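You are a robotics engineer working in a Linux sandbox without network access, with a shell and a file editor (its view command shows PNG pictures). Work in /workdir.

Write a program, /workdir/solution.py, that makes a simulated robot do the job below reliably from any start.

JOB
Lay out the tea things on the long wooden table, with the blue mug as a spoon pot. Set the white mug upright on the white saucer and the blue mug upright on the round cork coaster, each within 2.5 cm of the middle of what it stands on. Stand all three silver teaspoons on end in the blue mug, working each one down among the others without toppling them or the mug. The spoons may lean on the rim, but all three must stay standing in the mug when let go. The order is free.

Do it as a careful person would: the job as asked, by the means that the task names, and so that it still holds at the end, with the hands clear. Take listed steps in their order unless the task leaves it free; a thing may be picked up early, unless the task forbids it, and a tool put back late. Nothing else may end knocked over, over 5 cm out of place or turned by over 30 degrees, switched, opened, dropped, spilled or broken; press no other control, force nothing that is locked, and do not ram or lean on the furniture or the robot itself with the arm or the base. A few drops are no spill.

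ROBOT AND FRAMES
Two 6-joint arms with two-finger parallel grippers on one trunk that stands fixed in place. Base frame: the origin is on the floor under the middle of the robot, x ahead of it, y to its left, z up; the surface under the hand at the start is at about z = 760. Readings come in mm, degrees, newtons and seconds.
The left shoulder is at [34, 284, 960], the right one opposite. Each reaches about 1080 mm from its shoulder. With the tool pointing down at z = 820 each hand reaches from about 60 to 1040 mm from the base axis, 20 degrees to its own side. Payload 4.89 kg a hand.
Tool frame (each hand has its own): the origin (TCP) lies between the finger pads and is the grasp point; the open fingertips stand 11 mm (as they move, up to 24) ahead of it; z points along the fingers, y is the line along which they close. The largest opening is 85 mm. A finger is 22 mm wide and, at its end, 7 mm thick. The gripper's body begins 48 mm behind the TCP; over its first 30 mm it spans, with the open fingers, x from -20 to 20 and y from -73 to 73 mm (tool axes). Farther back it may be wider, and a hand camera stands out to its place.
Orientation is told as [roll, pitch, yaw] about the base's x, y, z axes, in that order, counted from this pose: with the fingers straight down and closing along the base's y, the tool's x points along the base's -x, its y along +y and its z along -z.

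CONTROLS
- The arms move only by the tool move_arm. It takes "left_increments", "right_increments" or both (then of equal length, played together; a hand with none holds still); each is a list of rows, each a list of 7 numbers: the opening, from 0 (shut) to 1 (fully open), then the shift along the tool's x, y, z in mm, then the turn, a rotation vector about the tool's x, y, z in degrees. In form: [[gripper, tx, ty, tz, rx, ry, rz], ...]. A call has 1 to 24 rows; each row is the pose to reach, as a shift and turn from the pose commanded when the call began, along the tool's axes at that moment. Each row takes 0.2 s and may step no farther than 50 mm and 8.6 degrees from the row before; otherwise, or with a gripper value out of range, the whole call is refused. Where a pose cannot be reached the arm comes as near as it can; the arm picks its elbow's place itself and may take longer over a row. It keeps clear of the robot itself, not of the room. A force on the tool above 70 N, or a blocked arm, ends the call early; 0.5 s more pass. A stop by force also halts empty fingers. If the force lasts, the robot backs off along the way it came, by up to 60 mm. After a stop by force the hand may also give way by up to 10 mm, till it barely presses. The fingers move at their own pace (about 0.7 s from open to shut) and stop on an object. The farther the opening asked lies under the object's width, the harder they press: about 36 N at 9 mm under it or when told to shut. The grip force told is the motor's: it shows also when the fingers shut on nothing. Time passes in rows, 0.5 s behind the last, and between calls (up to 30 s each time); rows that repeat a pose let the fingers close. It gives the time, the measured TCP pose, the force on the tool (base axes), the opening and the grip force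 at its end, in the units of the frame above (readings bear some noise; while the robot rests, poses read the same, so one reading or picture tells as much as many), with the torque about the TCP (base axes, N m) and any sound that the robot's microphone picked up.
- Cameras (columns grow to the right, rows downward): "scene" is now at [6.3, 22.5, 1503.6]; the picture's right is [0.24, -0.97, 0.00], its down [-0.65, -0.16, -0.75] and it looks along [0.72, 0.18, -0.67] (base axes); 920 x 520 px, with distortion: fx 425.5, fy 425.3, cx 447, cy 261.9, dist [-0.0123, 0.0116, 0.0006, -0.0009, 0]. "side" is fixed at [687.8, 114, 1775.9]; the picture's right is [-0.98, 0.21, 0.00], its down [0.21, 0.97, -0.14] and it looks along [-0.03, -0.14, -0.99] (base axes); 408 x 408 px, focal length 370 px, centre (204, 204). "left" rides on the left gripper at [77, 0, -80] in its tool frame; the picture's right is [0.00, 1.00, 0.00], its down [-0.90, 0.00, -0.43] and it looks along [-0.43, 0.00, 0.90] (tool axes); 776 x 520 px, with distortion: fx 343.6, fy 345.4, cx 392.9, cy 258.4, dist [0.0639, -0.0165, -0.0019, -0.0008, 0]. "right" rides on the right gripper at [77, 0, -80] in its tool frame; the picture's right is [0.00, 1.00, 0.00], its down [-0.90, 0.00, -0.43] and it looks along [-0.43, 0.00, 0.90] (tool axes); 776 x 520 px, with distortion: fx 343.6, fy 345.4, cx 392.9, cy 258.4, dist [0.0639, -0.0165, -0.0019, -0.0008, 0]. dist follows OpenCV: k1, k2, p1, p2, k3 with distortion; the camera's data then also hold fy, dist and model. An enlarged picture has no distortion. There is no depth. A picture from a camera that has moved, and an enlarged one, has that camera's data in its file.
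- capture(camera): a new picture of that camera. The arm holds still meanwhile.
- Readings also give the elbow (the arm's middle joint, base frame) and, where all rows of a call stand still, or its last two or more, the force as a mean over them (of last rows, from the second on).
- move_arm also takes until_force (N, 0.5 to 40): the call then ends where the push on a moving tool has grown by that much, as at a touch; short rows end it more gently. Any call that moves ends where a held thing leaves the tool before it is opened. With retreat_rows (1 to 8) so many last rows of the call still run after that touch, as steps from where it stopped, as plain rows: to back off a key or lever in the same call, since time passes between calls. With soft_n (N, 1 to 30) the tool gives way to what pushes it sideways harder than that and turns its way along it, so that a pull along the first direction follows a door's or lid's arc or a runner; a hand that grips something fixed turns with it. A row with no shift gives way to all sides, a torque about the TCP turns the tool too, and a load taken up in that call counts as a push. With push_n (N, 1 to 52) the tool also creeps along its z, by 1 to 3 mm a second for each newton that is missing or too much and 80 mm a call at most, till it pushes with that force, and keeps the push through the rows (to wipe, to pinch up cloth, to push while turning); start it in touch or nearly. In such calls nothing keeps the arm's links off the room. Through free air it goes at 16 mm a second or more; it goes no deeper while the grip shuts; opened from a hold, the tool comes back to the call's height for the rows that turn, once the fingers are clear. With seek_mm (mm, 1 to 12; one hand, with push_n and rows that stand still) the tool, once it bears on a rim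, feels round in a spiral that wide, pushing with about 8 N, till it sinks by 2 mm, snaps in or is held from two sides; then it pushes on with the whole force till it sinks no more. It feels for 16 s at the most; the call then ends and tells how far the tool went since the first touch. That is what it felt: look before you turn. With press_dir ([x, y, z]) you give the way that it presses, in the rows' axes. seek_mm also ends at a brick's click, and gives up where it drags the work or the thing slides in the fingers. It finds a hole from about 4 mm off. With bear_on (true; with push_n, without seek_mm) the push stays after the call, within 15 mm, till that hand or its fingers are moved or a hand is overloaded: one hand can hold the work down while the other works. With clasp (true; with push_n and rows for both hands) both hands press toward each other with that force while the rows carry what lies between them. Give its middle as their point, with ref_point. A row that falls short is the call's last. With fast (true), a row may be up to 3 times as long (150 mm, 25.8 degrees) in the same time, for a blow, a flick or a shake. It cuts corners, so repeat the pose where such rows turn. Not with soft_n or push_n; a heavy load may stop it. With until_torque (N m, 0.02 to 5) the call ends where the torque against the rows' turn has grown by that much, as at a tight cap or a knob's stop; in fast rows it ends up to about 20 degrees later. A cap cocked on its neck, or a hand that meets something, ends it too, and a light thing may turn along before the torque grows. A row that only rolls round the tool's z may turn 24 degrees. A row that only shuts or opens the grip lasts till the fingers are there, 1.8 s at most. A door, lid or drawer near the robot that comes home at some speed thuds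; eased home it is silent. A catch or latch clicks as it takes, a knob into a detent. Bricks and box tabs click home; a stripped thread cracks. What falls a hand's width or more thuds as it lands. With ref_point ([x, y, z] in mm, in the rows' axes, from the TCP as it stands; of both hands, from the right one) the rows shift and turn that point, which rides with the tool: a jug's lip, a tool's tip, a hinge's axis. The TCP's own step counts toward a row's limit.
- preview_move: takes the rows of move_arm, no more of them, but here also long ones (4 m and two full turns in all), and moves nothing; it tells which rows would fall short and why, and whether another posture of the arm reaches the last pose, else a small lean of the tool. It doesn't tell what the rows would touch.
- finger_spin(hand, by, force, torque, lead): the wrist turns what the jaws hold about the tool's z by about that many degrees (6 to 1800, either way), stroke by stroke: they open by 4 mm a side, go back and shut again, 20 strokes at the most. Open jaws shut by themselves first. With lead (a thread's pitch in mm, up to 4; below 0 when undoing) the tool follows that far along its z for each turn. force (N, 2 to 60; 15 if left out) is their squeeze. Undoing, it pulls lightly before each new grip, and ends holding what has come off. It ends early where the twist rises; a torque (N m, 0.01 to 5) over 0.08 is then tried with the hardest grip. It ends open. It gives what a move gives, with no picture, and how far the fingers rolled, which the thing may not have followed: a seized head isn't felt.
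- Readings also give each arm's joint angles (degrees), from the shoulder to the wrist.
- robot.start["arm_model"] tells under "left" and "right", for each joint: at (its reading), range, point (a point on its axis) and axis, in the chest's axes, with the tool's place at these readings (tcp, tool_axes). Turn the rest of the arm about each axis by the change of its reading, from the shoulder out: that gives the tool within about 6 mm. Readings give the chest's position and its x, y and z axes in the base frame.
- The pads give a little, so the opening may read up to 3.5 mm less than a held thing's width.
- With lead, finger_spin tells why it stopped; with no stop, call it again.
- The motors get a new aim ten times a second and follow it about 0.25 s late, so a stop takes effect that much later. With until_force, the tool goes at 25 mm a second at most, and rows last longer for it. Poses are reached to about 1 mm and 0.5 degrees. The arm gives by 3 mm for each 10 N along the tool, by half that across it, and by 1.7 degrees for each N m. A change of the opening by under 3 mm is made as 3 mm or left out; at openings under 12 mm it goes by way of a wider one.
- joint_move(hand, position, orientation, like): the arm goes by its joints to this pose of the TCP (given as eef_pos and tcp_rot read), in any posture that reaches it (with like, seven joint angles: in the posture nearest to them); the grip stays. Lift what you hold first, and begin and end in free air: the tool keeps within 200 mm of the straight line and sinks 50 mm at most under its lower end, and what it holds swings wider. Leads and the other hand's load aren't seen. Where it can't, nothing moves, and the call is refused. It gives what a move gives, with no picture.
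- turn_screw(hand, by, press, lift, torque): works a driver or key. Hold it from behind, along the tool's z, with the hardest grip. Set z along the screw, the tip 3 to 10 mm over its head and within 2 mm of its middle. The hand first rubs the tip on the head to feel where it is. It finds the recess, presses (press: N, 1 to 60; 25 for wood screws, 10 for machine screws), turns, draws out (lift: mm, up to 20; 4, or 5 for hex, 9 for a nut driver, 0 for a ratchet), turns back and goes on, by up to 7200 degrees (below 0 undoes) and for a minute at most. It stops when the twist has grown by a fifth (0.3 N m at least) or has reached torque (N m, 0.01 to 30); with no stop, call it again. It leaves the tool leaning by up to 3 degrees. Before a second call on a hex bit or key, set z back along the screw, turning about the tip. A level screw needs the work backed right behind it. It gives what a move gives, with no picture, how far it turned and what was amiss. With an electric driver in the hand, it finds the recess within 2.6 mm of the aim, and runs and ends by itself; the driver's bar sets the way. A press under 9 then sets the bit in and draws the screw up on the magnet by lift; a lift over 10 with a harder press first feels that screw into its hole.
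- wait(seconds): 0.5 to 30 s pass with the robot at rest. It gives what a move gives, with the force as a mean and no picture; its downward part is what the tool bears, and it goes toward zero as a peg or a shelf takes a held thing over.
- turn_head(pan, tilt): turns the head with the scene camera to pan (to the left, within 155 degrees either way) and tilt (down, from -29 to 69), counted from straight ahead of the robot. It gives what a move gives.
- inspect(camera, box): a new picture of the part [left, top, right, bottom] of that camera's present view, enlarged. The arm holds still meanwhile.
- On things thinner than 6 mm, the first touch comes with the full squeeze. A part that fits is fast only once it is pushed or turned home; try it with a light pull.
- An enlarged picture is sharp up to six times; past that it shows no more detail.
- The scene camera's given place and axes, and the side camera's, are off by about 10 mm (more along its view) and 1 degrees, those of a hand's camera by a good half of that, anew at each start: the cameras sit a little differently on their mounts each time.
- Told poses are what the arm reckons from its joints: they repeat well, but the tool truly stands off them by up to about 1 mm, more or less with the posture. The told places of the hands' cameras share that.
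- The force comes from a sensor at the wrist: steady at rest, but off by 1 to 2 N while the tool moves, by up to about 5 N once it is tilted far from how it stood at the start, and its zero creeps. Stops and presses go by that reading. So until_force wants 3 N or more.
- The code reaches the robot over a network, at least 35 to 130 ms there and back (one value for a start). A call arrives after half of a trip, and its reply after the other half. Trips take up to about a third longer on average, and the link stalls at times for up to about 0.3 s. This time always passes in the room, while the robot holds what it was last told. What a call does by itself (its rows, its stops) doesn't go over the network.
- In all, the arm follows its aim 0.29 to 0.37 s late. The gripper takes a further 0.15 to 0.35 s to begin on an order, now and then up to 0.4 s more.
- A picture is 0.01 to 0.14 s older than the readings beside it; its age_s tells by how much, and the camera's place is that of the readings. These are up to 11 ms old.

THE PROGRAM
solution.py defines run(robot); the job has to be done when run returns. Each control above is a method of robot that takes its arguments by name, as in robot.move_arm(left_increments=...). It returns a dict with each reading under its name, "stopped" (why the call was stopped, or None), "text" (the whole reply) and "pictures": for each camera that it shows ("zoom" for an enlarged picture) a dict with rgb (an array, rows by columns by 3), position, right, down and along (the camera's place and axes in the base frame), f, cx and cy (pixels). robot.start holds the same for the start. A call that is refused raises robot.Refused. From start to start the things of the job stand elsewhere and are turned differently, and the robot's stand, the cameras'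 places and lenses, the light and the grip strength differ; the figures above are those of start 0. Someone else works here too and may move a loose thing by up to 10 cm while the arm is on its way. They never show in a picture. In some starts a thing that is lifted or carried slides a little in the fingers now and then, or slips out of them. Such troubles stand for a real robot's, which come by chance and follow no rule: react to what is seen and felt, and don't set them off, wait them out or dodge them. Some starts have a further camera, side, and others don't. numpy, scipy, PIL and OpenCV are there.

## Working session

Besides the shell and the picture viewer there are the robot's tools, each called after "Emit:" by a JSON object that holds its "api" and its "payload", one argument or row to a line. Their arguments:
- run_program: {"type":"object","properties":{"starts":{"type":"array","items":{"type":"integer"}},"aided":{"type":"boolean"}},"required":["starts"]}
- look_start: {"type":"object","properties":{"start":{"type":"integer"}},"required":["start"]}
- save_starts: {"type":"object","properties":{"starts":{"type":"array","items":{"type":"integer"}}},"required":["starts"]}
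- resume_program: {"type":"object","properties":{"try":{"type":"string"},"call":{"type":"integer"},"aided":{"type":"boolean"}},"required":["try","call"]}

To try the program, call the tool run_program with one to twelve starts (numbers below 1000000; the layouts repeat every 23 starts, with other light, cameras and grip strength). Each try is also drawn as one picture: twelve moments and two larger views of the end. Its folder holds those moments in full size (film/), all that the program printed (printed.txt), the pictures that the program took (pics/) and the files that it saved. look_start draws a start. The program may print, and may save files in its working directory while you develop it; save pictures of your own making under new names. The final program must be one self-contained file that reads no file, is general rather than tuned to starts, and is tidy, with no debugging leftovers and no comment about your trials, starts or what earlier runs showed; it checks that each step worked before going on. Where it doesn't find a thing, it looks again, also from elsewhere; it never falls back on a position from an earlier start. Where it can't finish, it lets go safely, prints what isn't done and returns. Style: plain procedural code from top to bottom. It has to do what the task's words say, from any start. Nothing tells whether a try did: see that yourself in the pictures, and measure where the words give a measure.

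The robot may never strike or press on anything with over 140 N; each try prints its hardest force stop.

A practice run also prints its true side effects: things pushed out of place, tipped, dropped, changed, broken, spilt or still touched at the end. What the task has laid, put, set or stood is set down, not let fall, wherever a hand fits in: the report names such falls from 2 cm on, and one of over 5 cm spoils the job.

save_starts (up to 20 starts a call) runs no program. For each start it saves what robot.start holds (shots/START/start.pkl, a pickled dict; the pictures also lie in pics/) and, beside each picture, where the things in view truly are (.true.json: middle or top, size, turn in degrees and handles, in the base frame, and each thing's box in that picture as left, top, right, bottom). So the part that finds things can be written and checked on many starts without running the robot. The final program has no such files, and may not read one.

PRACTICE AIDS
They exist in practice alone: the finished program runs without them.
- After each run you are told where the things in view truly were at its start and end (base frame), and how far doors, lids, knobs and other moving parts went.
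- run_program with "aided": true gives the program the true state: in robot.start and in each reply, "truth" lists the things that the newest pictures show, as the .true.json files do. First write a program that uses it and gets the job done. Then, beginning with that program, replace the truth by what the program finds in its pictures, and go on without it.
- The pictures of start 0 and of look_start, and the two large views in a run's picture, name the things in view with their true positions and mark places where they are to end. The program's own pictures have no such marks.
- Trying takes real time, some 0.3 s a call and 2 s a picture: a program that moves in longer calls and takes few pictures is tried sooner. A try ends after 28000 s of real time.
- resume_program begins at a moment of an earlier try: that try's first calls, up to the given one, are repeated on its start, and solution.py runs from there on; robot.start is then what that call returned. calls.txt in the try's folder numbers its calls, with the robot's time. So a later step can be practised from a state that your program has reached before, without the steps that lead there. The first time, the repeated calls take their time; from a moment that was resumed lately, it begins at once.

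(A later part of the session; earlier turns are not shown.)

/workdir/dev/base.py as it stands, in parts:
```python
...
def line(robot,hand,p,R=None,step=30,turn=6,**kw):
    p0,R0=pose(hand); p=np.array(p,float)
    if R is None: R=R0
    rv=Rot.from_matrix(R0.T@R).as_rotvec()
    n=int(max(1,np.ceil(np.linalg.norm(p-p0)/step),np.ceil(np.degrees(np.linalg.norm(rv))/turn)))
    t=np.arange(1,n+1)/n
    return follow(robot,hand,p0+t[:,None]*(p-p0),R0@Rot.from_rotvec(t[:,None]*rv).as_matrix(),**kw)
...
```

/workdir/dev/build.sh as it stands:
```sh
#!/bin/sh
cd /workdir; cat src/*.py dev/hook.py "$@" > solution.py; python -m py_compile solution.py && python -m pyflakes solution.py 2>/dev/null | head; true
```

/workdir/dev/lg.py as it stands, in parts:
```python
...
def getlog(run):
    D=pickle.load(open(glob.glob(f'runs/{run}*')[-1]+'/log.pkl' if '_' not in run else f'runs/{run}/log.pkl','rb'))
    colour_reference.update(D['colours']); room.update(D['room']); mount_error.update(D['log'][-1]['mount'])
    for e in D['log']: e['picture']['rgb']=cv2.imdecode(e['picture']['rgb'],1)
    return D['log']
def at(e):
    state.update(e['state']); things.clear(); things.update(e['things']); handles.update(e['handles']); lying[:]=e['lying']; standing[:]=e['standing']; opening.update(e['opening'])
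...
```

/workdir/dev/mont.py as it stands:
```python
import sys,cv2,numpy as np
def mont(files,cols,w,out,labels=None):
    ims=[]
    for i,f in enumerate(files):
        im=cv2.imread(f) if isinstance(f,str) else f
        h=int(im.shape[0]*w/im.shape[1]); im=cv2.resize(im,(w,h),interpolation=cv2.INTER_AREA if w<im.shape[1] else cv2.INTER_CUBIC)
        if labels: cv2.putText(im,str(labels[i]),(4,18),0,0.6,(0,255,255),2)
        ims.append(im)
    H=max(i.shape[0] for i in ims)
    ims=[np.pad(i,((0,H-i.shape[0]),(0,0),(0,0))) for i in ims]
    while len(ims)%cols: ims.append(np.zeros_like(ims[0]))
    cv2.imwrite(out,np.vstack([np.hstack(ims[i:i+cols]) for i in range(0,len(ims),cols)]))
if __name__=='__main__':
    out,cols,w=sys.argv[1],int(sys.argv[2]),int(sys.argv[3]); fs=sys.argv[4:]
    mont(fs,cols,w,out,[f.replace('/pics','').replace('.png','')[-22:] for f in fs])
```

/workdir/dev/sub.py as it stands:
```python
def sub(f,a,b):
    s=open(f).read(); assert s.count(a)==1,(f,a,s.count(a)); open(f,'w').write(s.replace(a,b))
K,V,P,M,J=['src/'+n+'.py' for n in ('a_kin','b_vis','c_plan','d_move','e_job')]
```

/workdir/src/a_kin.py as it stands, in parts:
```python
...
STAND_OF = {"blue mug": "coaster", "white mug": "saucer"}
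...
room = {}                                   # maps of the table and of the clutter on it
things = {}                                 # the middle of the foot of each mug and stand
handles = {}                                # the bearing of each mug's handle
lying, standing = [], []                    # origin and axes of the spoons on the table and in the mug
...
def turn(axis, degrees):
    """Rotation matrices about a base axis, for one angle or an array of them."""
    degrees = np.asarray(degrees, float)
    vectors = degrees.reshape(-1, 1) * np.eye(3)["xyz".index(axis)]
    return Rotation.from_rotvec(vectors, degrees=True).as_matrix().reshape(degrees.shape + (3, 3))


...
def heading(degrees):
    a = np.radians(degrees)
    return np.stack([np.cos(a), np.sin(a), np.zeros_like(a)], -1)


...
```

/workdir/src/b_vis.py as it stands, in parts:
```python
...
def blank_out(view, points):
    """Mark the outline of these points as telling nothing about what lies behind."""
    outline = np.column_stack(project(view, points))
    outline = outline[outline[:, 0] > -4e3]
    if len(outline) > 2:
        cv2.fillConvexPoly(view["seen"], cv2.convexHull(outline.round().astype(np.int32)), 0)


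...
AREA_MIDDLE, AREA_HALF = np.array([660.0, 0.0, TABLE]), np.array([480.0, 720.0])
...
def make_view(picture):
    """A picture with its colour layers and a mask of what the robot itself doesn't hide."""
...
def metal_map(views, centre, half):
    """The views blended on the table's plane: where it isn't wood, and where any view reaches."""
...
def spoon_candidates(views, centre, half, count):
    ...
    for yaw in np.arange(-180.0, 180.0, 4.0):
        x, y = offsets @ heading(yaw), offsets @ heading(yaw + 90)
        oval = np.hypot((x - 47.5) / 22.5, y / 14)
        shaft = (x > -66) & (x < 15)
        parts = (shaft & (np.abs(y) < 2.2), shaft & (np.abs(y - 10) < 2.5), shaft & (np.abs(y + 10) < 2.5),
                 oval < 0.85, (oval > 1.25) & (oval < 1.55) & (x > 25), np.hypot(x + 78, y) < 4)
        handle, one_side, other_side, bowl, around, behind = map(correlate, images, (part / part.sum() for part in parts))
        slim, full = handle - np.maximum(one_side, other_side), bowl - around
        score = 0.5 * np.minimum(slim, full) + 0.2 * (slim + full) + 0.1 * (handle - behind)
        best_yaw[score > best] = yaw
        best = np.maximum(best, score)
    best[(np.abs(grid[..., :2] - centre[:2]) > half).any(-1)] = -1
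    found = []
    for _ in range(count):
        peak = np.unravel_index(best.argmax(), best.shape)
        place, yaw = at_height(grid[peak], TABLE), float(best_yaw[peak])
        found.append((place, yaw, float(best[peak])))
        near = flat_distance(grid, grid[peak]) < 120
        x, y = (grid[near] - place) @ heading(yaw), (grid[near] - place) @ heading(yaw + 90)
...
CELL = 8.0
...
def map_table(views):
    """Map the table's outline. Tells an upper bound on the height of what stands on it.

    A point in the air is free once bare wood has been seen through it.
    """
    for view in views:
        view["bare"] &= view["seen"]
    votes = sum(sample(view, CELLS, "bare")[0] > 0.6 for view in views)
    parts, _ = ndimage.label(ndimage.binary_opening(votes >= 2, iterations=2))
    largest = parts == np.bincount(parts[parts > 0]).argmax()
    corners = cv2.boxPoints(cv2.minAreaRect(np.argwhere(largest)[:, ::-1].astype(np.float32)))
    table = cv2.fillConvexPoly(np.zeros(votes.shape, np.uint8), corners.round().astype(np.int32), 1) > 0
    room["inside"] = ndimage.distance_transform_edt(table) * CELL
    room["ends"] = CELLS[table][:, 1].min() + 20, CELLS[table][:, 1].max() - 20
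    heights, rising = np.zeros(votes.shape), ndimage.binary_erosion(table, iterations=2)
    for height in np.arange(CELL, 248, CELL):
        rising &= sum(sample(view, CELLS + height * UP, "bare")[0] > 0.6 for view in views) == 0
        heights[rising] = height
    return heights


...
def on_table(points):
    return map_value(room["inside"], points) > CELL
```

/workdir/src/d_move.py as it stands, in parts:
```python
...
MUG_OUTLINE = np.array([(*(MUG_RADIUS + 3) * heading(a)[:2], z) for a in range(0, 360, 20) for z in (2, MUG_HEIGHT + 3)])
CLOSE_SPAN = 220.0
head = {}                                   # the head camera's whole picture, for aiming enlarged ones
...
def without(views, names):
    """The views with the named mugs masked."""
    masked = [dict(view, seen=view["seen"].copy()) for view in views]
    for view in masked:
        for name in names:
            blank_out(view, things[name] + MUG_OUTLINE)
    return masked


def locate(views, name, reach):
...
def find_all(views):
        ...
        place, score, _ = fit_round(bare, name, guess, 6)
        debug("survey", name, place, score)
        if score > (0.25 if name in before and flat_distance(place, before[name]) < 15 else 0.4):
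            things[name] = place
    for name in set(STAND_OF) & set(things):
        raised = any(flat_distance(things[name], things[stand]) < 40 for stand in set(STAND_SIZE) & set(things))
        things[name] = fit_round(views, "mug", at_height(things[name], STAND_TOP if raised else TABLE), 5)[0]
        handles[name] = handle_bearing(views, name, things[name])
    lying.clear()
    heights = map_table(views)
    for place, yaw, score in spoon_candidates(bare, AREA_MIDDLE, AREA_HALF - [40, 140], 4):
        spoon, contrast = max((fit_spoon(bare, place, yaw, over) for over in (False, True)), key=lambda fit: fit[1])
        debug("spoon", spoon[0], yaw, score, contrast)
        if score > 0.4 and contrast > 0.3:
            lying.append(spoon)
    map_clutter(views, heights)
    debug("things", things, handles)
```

```bash
cd /workdir && python - <<'E'
exec(open('dev/sub.py').read())
sub(M,"AREA_HALF - [40, 140], 4)","AREA_HALF - [40, 140], 7)")
sub(M,"if score > 0.4 and contrast > 0.3:","if score > 0.35 and contrast > 0.3:")
E
cat dev/lg.py; cat dev/off.py | head -40; ls runs | tr '\n' ' '; sh dev/build.sh; (time python dev/t7.py 0 1 2 3 4 5 6 7 8 9 10 11) > dev/t7a.txt 2>&1 & 
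cd /workdir; sleep 3; (time python dev/t7.py 12 13 14 15 16 17 18 19 20 21 22) > dev/t7b.txt 2>&1; wait; cat dev/t7a.txt dev/t7b.txt | cut -c1-220
```

```text
import sys,pickle,glob,time,json
sys.path.insert(0,'dev')
from mont import mont
for f in sorted(glob.glob('src/*.py')): exec(compile(open(f).read(),f,'exec'))
np.set_printoptions(precision=1,suppress=True,linewidth=170)
def debug(*a): pass
def getlog(run):
    D=pickle.load(open(glob.glob(f'runs/{run}*')[-1]+'/log.pkl' if '_' not in run else f'runs/{run}/log.pkl','rb'))
    colour_reference.update(D['colours']); room.update(D['room']); mount_error.update(D['log'][-1]['mount'])
    for e in D['log']: e['picture']['rgb']=cv2.imdecode(e['picture']['rgb'],1)
    return D['log']
def at(e):
    state.update(e['state']); things.clear(); things.update(e['things']); handles.update(e['handles']); lying[:]=e['lying']; standing[:]=e['standing']; opening.update(e['opening'])
def bgr(e): return e['picture']['rgb'][...,::-1].copy()
if __name__=='__main__':
    L=getlog(sys.argv[1]); ks=[int(k) for k in sys.argv[4:]]
    mont([bgr(L[k]) for k in ks],int(sys.argv[2]),int(sys.argv[3]),'dev/m1.png',[f"{k} {L[k]['picture']['camera']}" for k in ks])
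import sys,pickle,glob,time,json
sys.path.insert(0,'dev')
from mont import mont
for f in sorted(glob.glob('src/*.py')): exec(compile(open(f).read(),f,'exec'))
def truth_of(s):
    seen={}
    for f in glob.glob(f'shots/{s%23}/pics/*.true.json')+glob.glob(f'shots/{s%23+23}/pics/*.true.json'):
        for t in json.load(open(f))['things']: seen[(t['name'],tuple(t.get('centre',t.get('top'))))]=t
    T={'spoons':[]}
    for (n,c),t in seen.items():
        c=np.array(c)
        if n=='mug' and 'centre' in t: T['blue mug' if t['yaw'] in (110,-70) else 'white mug']=(at_height(c-18.5*heading(t['yaw']),760),t['yaw'])
        if n in('saucer','coaster') and 'top' in t: T[n]=(at_height(c,760),0)
        if n=='teaspoon': T['spoons'].append((at_height(c,760),t['yaw']))
    return T
def load(s,run='006'):
    P=pickle.load(open(f'runs/{run}_start{s}/pics.pkl','rb'))
    for c in mount_error:
        mount_error[c]=np.zeros(6); learn_colours(c,[p for p in P.values() if p['camera']==c])
    V={}
    for k,p in P.items():
        for h in HANDS:
            x,y,z,yaw=(400,-400,1200,0)
            if k[:-1]==h: x,y,yaw=[(450,-130,0),(660,-80,-80),(750,-130,0),(740,-230,80),(760,-200,150),(520,-280,90)][int(k[-1])]; z=1150
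            q=inverse_kinematics(h,np.array([x,y,z])*MIRROR[h],tool_axes(yaw*MIRROR[h][1]))
            state[h+'_joint angles']=np.insert(q,2,0); state[h+'_gripper_width']=85
        p['robot']=np.concatenate([arm_spheres(h,joints(h),85)[:21 if h==p['camera'] else None] for h in HANDS]); V[k]=make_view(p)
    return V
SS=[1,2,5,8,14,18,26,34]
np.set_printoptions(precision=1,suppress=True,linewidth=170)
def debug(*a): pass
003_start0 004_start0 005_start0 006_start1 006_start14 006_start18 006_start2 006_start26 006_start34 006_start5 006_start8 007_start0 008_start1 008_start2 008_start3 008_start4 008_start5 008_start6 008_start7 008_start8 009_start3 009_start4 010_start2 011_start14 011_start3 011_start4 012_start1 012_start10 012_start18 012_start22 012_start8 012_start9 013_start11 013_start12 013_start13 013_start15 013_start16 013_start17 013_start19 013_start20 013_start21 013_start31 014_start100 014_start101 014_start102 014_start103 014_start104 014_start105 014_start106 014_start107 014_start108 014_start109 014_start110 014_start111 015_start0 015_start12 015_start13 015_start16 015_start2 015_start21 015_start5 015_start7 0 coaster 907 -6 3
   white r c2.2 gaps 11 9 52 23 tilt 6 lift 45 h -117;   blue  r c4.0 gaps 11 9 41 20 tilt 10 lift 28 h 21;
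   l0 c4.0 5 8 994 13 -52 7 -3 29 0 11;   l1 c5.5 6 6 2 14 -31 -7 7 17 7 9;   l1 c6.2 7 6 1 12 -10 -19 0 17 5 9; t 8
1 coaster 883 -52 3
   white r c2.1 gaps 11 10 53 20 tilt 0 lift 42 h -114;   blue  r c4.3 gaps 11 9 30 20 tilt 10 lift 31 h 124;
   l1 c5.5 4 9 994 16 -35 3 -2 28 -1 10;   l1 c6.6 8 6 2 9 -55 -9 -13 16 -8 9;   l0 c6.0 7 5 3 10 -83 -21 -1 16 -6 9; t 9
2 coaster 920 -8 3
   white r c2.3 gaps 12 10 49 16 tilt 1 lift 42 h -120;   blue  r c6.6 gaps 11 5 27 20 tilt 17 lift 28 h -146;
   l0 c5.0 4 6 994 16 -44 4 2 27 -1 10;   l0 c6.2 8 6 2 11 -66 -9 -11 16 -7 9;   l0 c6.7 6 6 2 11 -79 -21 -1 19 -6 9; t 8
3 coaster 864 48 3
   white l c2.2 gaps 12 10 52 20 tilt 4 lift 42 h -112;   blue  r c4.5 gaps 11 9 30 20 tilt 10 lift 28 h 142;
   l1 c4.9 4 5 994 10 -55 7 7 30 6 11;   l1 c5.2 5 6 5 7 -10 -6 15 18 10 9;   l0 c6.0 8 5 2 14 10 -17 -0 16 3 8; t 9
4 coaster 872 105 3
   white r c1.9 gaps 12 10 53 20 tilt 1 lift 32 h -113;   blue  r c6.8 gaps 10 4 47 20 tilt 22 lift 28 h -130;
   l1 c4.1 4 9 994 13 -53 7 0 30 1 11;   l1 c5.5 5 4 3 10 1 -6 13 20 5 7;   l1 c6.3 7 6 1 14 4 -17 -0 17 5 10; t 7
5 coaster 940 -4 3
   white r c2.2 gaps 11 10 52 20 tilt 0 lift 42 h -67;   blue  r c6.9 gaps 11 6 25 20 tilt 16 lift 28 h 161;
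   l1 c3.9 5 10 994 13 -56 7 1 30 0 11;   l1 c5.5 8 4 4 12 -16 -8 10 16 7 8;   l1 c7.3 9 6 2 6 -34 -17 -14 14 -5 10; t 7
6 coaster 946 -20 3
   white r c2.1 gaps 11 10 53 18 tilt 1 lift 42 h -93;   blue  r c5.9 gaps 7 6 31 20 tilt 16 lift 28 h 92;
   l0 c3.9 5 6 994 14 -50 6 0 29 0 10;   l1 c5.4 5 7 3 10 -17 -7 12 20 7 9;   l1 c6.3 7 5 4 6 -16 -17 -13 12 -10 10; t 7
7 coaster 850 22 3
   white r c2.0 gaps 12 10 52 20 tilt 2 lift 42 h -100;   blue  r c3.1 gaps 12 10 46 20 tilt 3 lift 28 h 8;
   l1 c4.5 5 10 994 15 -62 5 -1 28 -0 11;   l1 c6.4 7 6 1 19 -58 -9 0 16 7 10;   l1 c7.2 8 6 0 11 -64 -20 0 15 -7 11; t 7
8 coaster 347 31 3
   white l c2.2 gaps 11 10 52 20 tilt 2 lift 42 h 29;   blue  r c3.0 gaps 11 9 66 20 tilt 10 lift 29 h -26;
   l1 c5.2 5 8 994 13 -134 7 -1 29 -2 11;   r0 c4.9 6 5 4 10 177 -6 -13 18 -7 8;   r1 c5.4 8 6 2 10 141 -17 -9 15 -6 9; t 12
9 coaster 906 53 3
   white l c2.5 gaps 12 10 52 18 tilt 2 lift 42 h -80;   blue  r c4.9 gaps 11 6 40 20 tilt 16 lift 28 h 54;
   l0 c4.4 4 9 994 11 -57 7 6 30 3 10;   l0 c5.6 7 5 2 12 -66 -7 -9 16 -7 9;   l1 c6.2 8 6 1 7 -29 -17 12 13 8 10; t 8
10 coaster 872 -111 3
   white r c2.0 gaps 11 9 51 20 tilt 6 lift 42 h -115;   blue  r c3.5 gaps 12 10 44 20 tilt 2 lift 35 h 21;
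   l1 c4.3 4 6 994 13 -57 8 -0 30 2 10;   l1 c5.4 7 5 3 14 -38 -7 7 17 7 9;   l1 c6.8 8 6 1 9 -64 -19 -8 13 -8 10; t 9
11 coaster 897 -24 3
   white r c1.9 gaps 11 9 48 20 tilt 5 lift 28 h -111;   blue  r c3.7 gaps 12 9 45 20 tilt 7 lift 28 h 72;
   l1 c4.5 4 9 994 13 -38 6 4 30 2 11;   l1 c5.6 6 7 4 7 -66 -6 -15 19 -12 11;   l1 c6.1 7 6 3 6 -33 -17 13 13 11 11; t 9

real	1m40.540s
user	1m37.829s
sys	0m0.974s
12 coaster 895 123 3
   white l c2.1 gaps 12 10 52 20 tilt 2 lift 42 h -107;   blue  l c7.0 gaps 10 4 56 20 tilt 23 lift 28 h 120;
   l1 c4.8 4 6 994 12 -18 7 5 30 3 10;   l1 c5.7 7 8 5 7 -53 -7 -16 19 -7 11;   l1 c5.6 9 4 1 13 -66 -18 -1 15 -4 7; t 8
13 coaster 914 -22 3
   white r c2.0 gaps 11 10 53 20 tilt 0 lift 42 h -114;   blue  r c4.4 gaps 11 9 33 20 tilt 10 lift 28 h 92;
   l1 c4.3 4 8 994 12 -48 7 -4 30 -5 10;   l0 c6.1 9 4 2 15 -66 -8 -5 14 -7 9;   l1 c8.3 7 5 2 5 -21 -17 13 10 12 11; t 10
14 coaster 837 230 3
   white r c2.3 gaps 12 10 48 20 tilt 2 lift 42 h -162;   blue  l c9.1 gaps 9 2 48 20 tilt 30 lift 28 h 94;
   r1 c6.3 4 7 994 9 13 7 -9 30 -4 11;
   NO SPOON [('980 233', 119), ('738 222', 91)] shift left 1.8 81 -16 1 9 -53 580 70 760
   r1 c5.3 6 9 5 7 44 -6 16 21 8 10;
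   NO SPOON [('738 222', 91)] shift left 2.5 78 -33 -1 6 -4 600 90 760
   r0 c6.2 7 5 3 12 48 -19 3 14 9 10; t 13
15 coaster 896 -12 3
   white r c2.2 gaps 12 10 52 23 tilt 2 lift 45 h -143;   blue  r c4.5 gaps 11 9 31 20 tilt 10 lift 33 h 118;
   l1 c4.6 5 7 994 13 -18 7 -3 30 -2 11;   l1 c5.5 6 6 3 9 -34 -7 -12 18 -9 10;   l0 c5.1 8 5 2 13 -73 -17 3 15 -4 9; t 8
16 coaster 918 8 3
   white r c2.1 gaps 11 9 52 20 tilt 5 lift 42 h -132;   blue  r c5.4 gaps 11 6 29 20 tilt 16 lift 28 h 74;
   l1 c3.9 4 9 994 14 -49 7 0 30 -1 11;   l0 c5.4 6 6 2 11 -69 -6 -11 18 -8 9;   l1 c6.2 6 6 3 5 -30 -17 14 13 11 11; t 8
17 coaster 919 1 3
   white r c2.1 gaps 11 9 48 20 tilt 9 lift 42 h -125;   blue  r c5.8 gaps 11 8 29 20 tilt 11 lift 28 h 157;
   l0 c6.5 5 4 994 14 -45 3 5 28 2 11;   l1 c6.4 6 5 2 9 -16 -8 13 17 9 8;   l1 c6.5 7 6 1 13 8 -17 3 16 4 8; t 9
18 coaster 695 191 3
   white r c2.2 gaps 11 9 52 20 tilt 6 lift 42 h -144;   blue  r c5.7 gaps 11 9 33 13 tilt 9 lift 28 h -153;
   l1 c5.2 4 8 994 13 -17 5 -3 30 -3 11;   l0 c5.1 5 5 4 8 -98 -6 -15 19 -7 8;
   NO SPOON [('685 337', 89)] shift left 1.1 83 -5 4 10 -5 490 60 760
   l1 c6.1 6 4 2 7 -113 -17 -10 10 -13 11; t 11
19 coaster 911 -62 3
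   white r c2.0 gaps 12 10 52 18 tilt 3 lift 42 h -109;   blue  r c3.8 gaps 12 9 37 20 tilt 7 lift 28 h 101;
   l1 c4.5 4 8 994 9 -51 7 -9 30 -7 10;   l1 c5.3 7 7 4 9 -36 -6 13 18 10 11;   l1 c5.4 9 6 2 14 -14 -17 1 14 6 11; t 9
20 coaster 928 51 3
   white r c2.2 gaps 12 10 43 20 tilt 4 lift 37 h -137;   blue  r c7.3 gaps 10 5 39 20 tilt 19 lift 28 h 39;
   l1 c3.8 4 7 994 13 -40 7 1 30 1 10;   l1 c5.2 5 6 3 9 -9 -6 13 19 7 9;   l0 c6.1 7 5 2 13 6 -18 1 16 3 8; t 8
21 coaster 896 25 3
   white r c2.5 gaps 11 9 47 20 tilt 6 lift 42 h -72;   blue  r c4.3 gaps 11 9 38 20 tilt 9 lift 28 h 22;
   l0 c5.1 4 6 994 9 -44 7 -7 30 -10 11;   l1 c5.7 7 7 2 13 -34 -8 8 17 6 10;   l1 c6.1 7 6 0 13 -8 -18 0 16 5 9; t 8
22 coaster 950 38 3
   white r c2.2 gaps 12 10 52 20 tilt 3 lift 42 h -71;   blue  r c9.7 gaps 10 4 18 20 tilt 23 lift 28 h 177;
   l1 c4.0 4 8 994 13 -37 7 2 30 1 10;   l1 c5.5 7 6 3 14 -65 -8 -7 18 -5 9;   l0 c7.6 8 5 2 9 -78 -22 1 16 -5 9; t 8

real	1m40.392s
user	1m37.671s
sys	0m0.762s
```

```bash
cd /workdir && cat > dev/t28.py <<'E'
import sys,re
__name__='x'; exec(open('dev/lg.py').read())
out=[]
def debug(*a):
    if a[0]=='spoon': out.append((a[1][:2].round(),a[2],round(a[3],2),round(a[4],2)))
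for run_ in sys.argv[1:]:
    L=getlog(run_); ks=[int(re.search(r'p(\d+)\]',l).group(1)) for l in open(f'runs/{run_}/debug.txt') if '] mugs' in l]
    for k in [ks[0],ks[-1]]:
        at(L[k-1]); standing.clear(); out.clear()
        find_all([make_view(e['picture']) for e in L[k-14:k]])
        print(run_,k,len(things),len(lying),' '.join(f"{o[2]:.2f}/{o[3]:.2f}"+(f"@{o[0][0]:.0f},{o[0][1]:.0f}" if o[2]>0.3 and o[3]>0.2 and o[3]<0.4 else '') for o in out),flush=True)
E
python dev/t28.py 014_start10{0,1,2,3,4,5} > dev/o1.txt 2>&1 & python dev/t28.py 014_start1{06,07,08,09,10,11} > dev/o2.txt 2>&1; wait; cat dev/o1.txt dev/o2.txt
```

```text
014_start100 14 4 3 0.68/0.48 0.63/0.48 0.58/0.34@490,-256 0.39/0.26@1047,570 0.36/0.10 0.35/0.15 0.33/0.07
014_start100 78 4 4 0.55/0.33@1047,582 0.40/0.23@1050,488 0.38/0.52 0.36/0.47 0.36/0.46 0.30/0.15 0.29/0.16
014_start101 14 4 3 0.73/0.60 0.71/0.60 0.64/0.52 0.43/0.08 0.42/0.13 0.39/0.15 0.33/0.03
014_start101 118 4 0 0.51/0.25@972,57 0.44/0.05 0.42/0.13 0.38/0.16 0.34/0.05 0.33/0.02 0.31/0.14
014_start102 14 4 3 0.78/0.66 0.74/0.60 0.72/0.56 0.42/0.06 0.41/0.14 0.36/0.01 0.34/0.06
014_start102 103 4 0 0.29/0.14 0.29/0.09 0.29/0.08 0.28/0.17 0.28/0.05 0.28/0.19 0.28/0.11
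014_start103 14 4 3 0.75/0.63 0.72/0.65 0.63/0.53 0.47/0.09 0.39/0.07 0.37/0.13 0.34/0.12
014_start103 97 4 0 0.50/0.29@989,-24 0.36/0.05 0.30/0.33 0.29/0.19 0.28/0.08 0.27/0.05 0.27/0.13
014_start104 14 4 3 0.76/0.64 0.74/0.58 0.62/0.52 0.39/0.04 0.38/0.14 0.37/0.13 0.31/0.10
014_start104 80 4 0 0.40/0.14 0.38/0.07 0.38/0.09 0.36/0.15 0.31/0.10 0.30/0.25 0.28/0.09
014_start105 14 4 3 0.79/0.67 0.72/0.58 0.66/0.52 0.50/0.09 0.35/0.21@967,233 0.35/0.11 0.31/0.10
014_start105 81 4 0 0.49/0.14 0.39/0.20 0.35/0.15 0.33/0.13 0.29/0.16 0.29/0.12 0.29/0.20
014_start106 14 4 4 0.75/0.61 0.71/0.58 0.62/0.51 0.46/0.07 0.42/0.10 0.42/0.33@1024,151 0.38/0.14
014_start106 134 4 0 0.46/0.14 0.42/0.09 0.39/0.14 0.32/0.03 0.30/0.03 0.30/0.05 0.29/0.10
014_start107 14 4 3 0.75/0.61 0.70/0.58 0.66/0.54 0.48/0.10 0.41/0.18 0.37/0.06 0.32/0.10
014_start107 80 4 0 0.46/0.12 0.40/0.21@906,-574 0.33/0.11 0.32/0.18 0.30/0.11 0.29/0.08 0.29/0.03
014_start108 14 4 3 0.73/0.61 0.73/0.62 0.68/0.55 0.46/0.15 0.33/0.13 0.32/0.09 0.32/0.12
014_start108 80 4 0 0.49/0.21@982,-556 0.38/0.15 0.33/0.14 0.33/0.18 0.31/0.14 0.29/0.08 0.29/0.12
014_start109 14 4 3 0.73/0.63 0.72/0.61 0.65/0.54 0.44/0.07 0.42/0.16 0.39/0.06 0.33/0.16
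014_start109 103 4 0 0.41/0.05 0.32/0.12 0.31/0.06 0.30/0.08 0.30/0.15 0.28/0.23 0.27/0.20
014_start110 14 4 3 0.79/0.65 0.68/0.54 0.63/0.49 0.48/0.09 0.45/0.10 0.39/0.10 0.34/0.09
014_start110 108 4 0 0.35/0.11 0.31/0.08 0.29/0.34 0.28/0.09 0.28/0.18 0.28/0.16 0.28/0.17
014_start111 14 4 3 0.76/0.62 0.75/0.62 0.66/0.56 0.51/0.10 0.33/0.12 0.32/0.07 0.29/0.12
014_start111 202 4 1 0.46/0.11 0.45/0.31@969,-59 0.39/0.16 0.35/0.15 0.32/0.18 0.31/0.16 0.29/0.22
```

```bash
cd /workdir && cat > dev/t29.py <<'E'
import sys,re
__name__='x'; exec(open('dev/lg.py').read())
out=[]
def debug(*a):
    if a[0]=='spoon': out.append((a[1],a[2],round(a[3],2),round(a[4],2)))
ims=[]
for run_,n in [a.split(':') for a in sys.argv[1:]]:
    L=getlog(run_); ks=[int(re.search(r'p(\d+)\]',l).group(1)) for l in open(f'runs/{run_}/debug.txt') if '] mugs' in l]
    k=ks[int(n)]; at(L[k-1]); standing.clear(); out.clear()
    views=[make_view(e['picture']) for e in L[k-14:k]]
    find_all(views)
    grid,metal=metal_map(without(views,[m for m in STAND_OF if m in things]),AREA_MIDDLE,AREA_HALF+[50,-50])
    im=cv2.cvtColor(np.uint8(metal*255),cv2.COLOR_GRAY2BGR); im[~on_table(grid),0]=im[~on_table(grid),0]//2+100
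    px=lambda p:tuple(int(v) for v in ((p[:2]-grid[0,0,:2])/1.5)[::-1])
    for p,y,s,c in out:
        col=(0,0,255) if s>0.35 and c>0.3 else (0,160,0)
        cv2.line(im,px(p-70*heading(y)+10*heading(y+90)),px(p+47*heading(y)+10*heading(y+90)),col,1); cv2.circle(im,px(p+47*heading(y)),18,col,1)
        cv2.putText(im,f"{s:.2f}/{c:.2f}",px(p),0,0.5,col,1)
    ims.append(im)
mont(ims,2,900,'dev/m1.png',sys.argv[1:])
E
rm -f dev/m1.png; python dev/t29.py 014_start100:-1 014_start111:-1 014_start106:0 014_start103:-1
```

```text
(no output)
```

View /workdir/dev/m1.png

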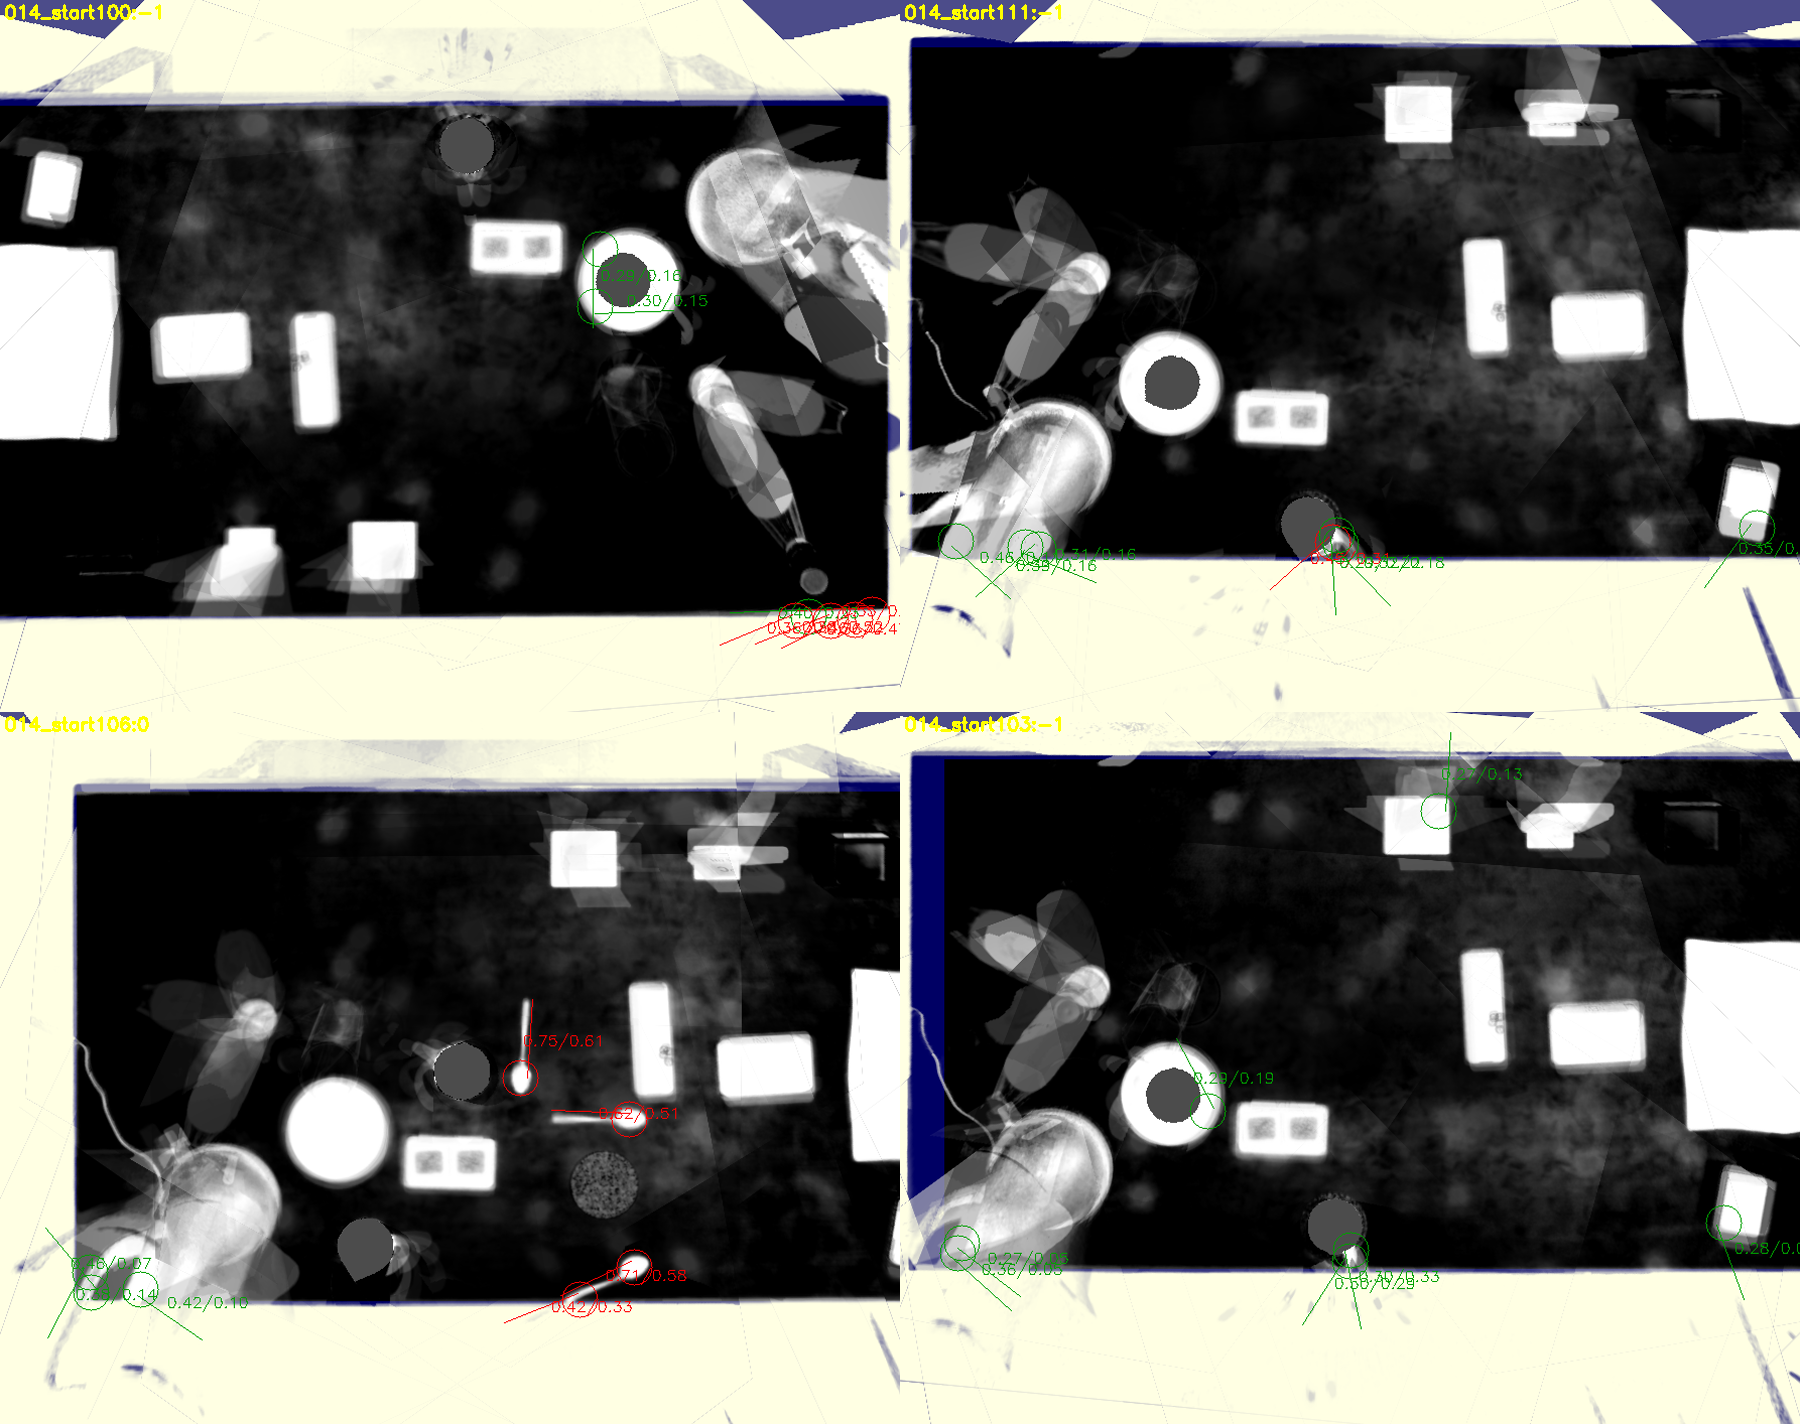

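```bash
cd /workdir && python - <<'E'
exec(open('dev/sub.py').read())
sub(V,'''    corners = cv2.boxPoints(cv2.minAreaRect(np.argwhere(largest)[:, ::-1].astype(np.float32)))
    table = cv2.fillConvexPoly(np.zeros(votes.shape, np.uint8), corners.round().astype(np.int32), 1) > 0
    room["inside"] = ndimage.distance_transform_edt(table) * CELL
''','''    hull = cv2.convexHull(np.argwhere(largest)[:, ::-1].astype(np.float32))
    wood, table = (cv2.fillConvexPoly(np.zeros(votes.shape, np.uint8), corners.round().astype(np.int32), 1) > 0
                   for corners in (hull, cv2.boxPoints(cv2.minAreaRect(hull))))
    room["inside"] = ndimage.distance_transform_edt(wood) * CELL
''')
sub(V,'''        score = 0.5 * np.minimum(slim, full) + 0.2 * (slim + full) + 0.1 * (handle - behind)
''','''        score = 0.5 * np.minimum(slim, full) + 0.2 * (slim + full) + 0.1 * (handle - behind)
        score[~on_table(grid + 15 * np.float32(heading(yaw)))] = -1
''')
sub(M,'''            blank_out(view, things[name] + MUG_OUTLINE)
''','''            blank_out(view, things[name] + MUG_OUTLINE)
            if name in handles:
                blank_out(view, things[name] + HANDLE_OUTLINE @ turn("z", handles[name]).T)
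''')
sub(M,'''CLOSE_SPAN = 220.0''','''HANDLE_OUTLINE = np.array([(x, y, z) for x in (35, 76) for y in (-9, 9) for z in (20, 86)], float)
CLOSE_SPAN = 220.0''')
sub(M,'''    things.clear()
    mugs''','''    things.clear()
    handles.clear()
    mugs''')
sub(M,'''    lying.clear()
    heights = map_table(views)
''','''    lying.clear()
    heights, bare = map_table(views), without(views, list(handles))
''')
E
grep -n "centre" runs/015_start*/printed.txt | head -3; python dev/t28.py 014_start10{0,1,2,3,4,5} > dev/o1.txt 2>&1 & cd /workdir; python dev/t28.py 014_start1{06,07,08,09,10,11} > dev/o2.txt 2>&1; wait; cat dev/o1.txt dev/o2.txt
```

```text
014_start100 14 4 3 0.68/0.48 0.63/0.48 0.58/0.34@490,-256 0.46/0.17 0.40/0.15 0.40/0.16 0.39/0.18
014_start100 78 4 0 0.29/0.14 0.29/0.14 0.29/0.16 0.28/0.08 0.28/0.11 0.27/0.12 0.27/0.21
014_start101 14 4 3 0.73/0.60 0.71/0.60 0.64/0.52 0.34/0.09 0.32/0.12 0.32/0.10 0.28/0.04
014_start101 118 4 0 0.32/0.11 0.32/0.13 0.31/0.07 0.29/0.09 0.28/0.19 0.28/0.20 0.28/0.11
014_start102 14 4 3 0.77/0.66 0.74/0.60 0.72/0.56 0.36/0.11 0.34/0.08 0.34/0.12 0.34/0.09
014_start102 103 4 0 0.38/0.13 0.35/0.09 0.29/0.14 0.29/0.07 0.29/0.08 0.29/0.16 0.28/0.18
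014_start103 14 4 3 0.75/0.63 0.72/0.65 0.63/0.53 0.36/0.08 0.36/0.05 0.33/0.11 0.32/0.12
014_start103 97 4 0 0.34/0.09 0.33/0.13 0.30/0.05 0.29/0.17 0.29/0.08 0.28/0.19 0.28/0.08
014_start104 14 4 3 0.76/0.64 0.74/0.58 0.62/0.52 0.41/0.03 0.36/0.03 0.33/0.06 0.30/0.04
014_start104 80 4 0 0.37/0.19 0.36/0.11 0.31/0.12 0.30/0.02 0.29/0.09 0.29/0.29 0.28/0.12
014_start105 14 4 3 0.79/0.67 0.72/0.58 0.66/0.52 0.35/0.21@967,233 0.35/0.13 0.35/0.07 0.31/0.10
014_start105 81 4 0 0.46/0.18 0.40/0.16 0.39/0.16 0.36/0.15 0.35/0.05 0.34/0.11 0.32/0.17
014_start106 14 4 3 0.75/0.61 0.71/0.58 0.62/0.51 0.42/0.19 0.34/0.05 0.32/0.14 0.31/0.05
014_start106 134 4 0 0.33/0.04 0.31/0.11 0.30/0.05 0.30/0.05 0.28/0.03 0.28/0.28 0.28/0.13
014_start107 14 4 3 0.75/0.61 0.70/0.58 0.66/0.54 0.34/0.08 0.34/0.12 0.31/0.27@732,48 0.31/0.09
014_start107 80 4 0 0.40/0.14 0.33/0.04 0.29/0.08 0.29/0.11 0.28/0.12 0.28/0.10 0.28/0.11
014_start108 14 4 3 0.73/0.61 0.73/0.62 0.68/0.55 0.35/0.14 0.32/0.09 0.32/0.12 0.30/0.03
014_start108 80 4 0 0.38/0.09 0.38/0.15 0.35/0.06 0.32/0.13 0.30/0.13 0.29/0.10 0.29/0.23
014_start109 14 4 3 0.73/0.63 0.72/0.61 0.65/0.54 0.34/0.10 0.34/0.11 0.33/0.10 0.30/0.08
014_start109 103 4 0 0.30/0.09 0.30/0.15 0.30/0.10 0.29/0.26 0.29/0.06 0.29/0.08 0.28/0.09
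014_start110 14 4 3 0.79/0.65 0.68/0.54 0.63/0.49 0.32/0.10 0.30/0.06 0.28/0.11 0.27/0.02
014_start110 108 4 0 0.36/0.29@967,112 0.34/0.10 0.32/0.11 0.30/0.08 0.29/0.11 0.29/0.05 0.28/0.18
014_start111 14 4 3 0.76/0.63 0.75/0.62 0.66/0.56 0.37/0.14 0.33/0.12 0.33/0.04 0.32/0.12
014_start111 202 4 0 0.48/0.19 0.39/0.10 0.38/0.14 0.32/0.04 0.31/0.03 0.30/0.09 0.29/0.15
```

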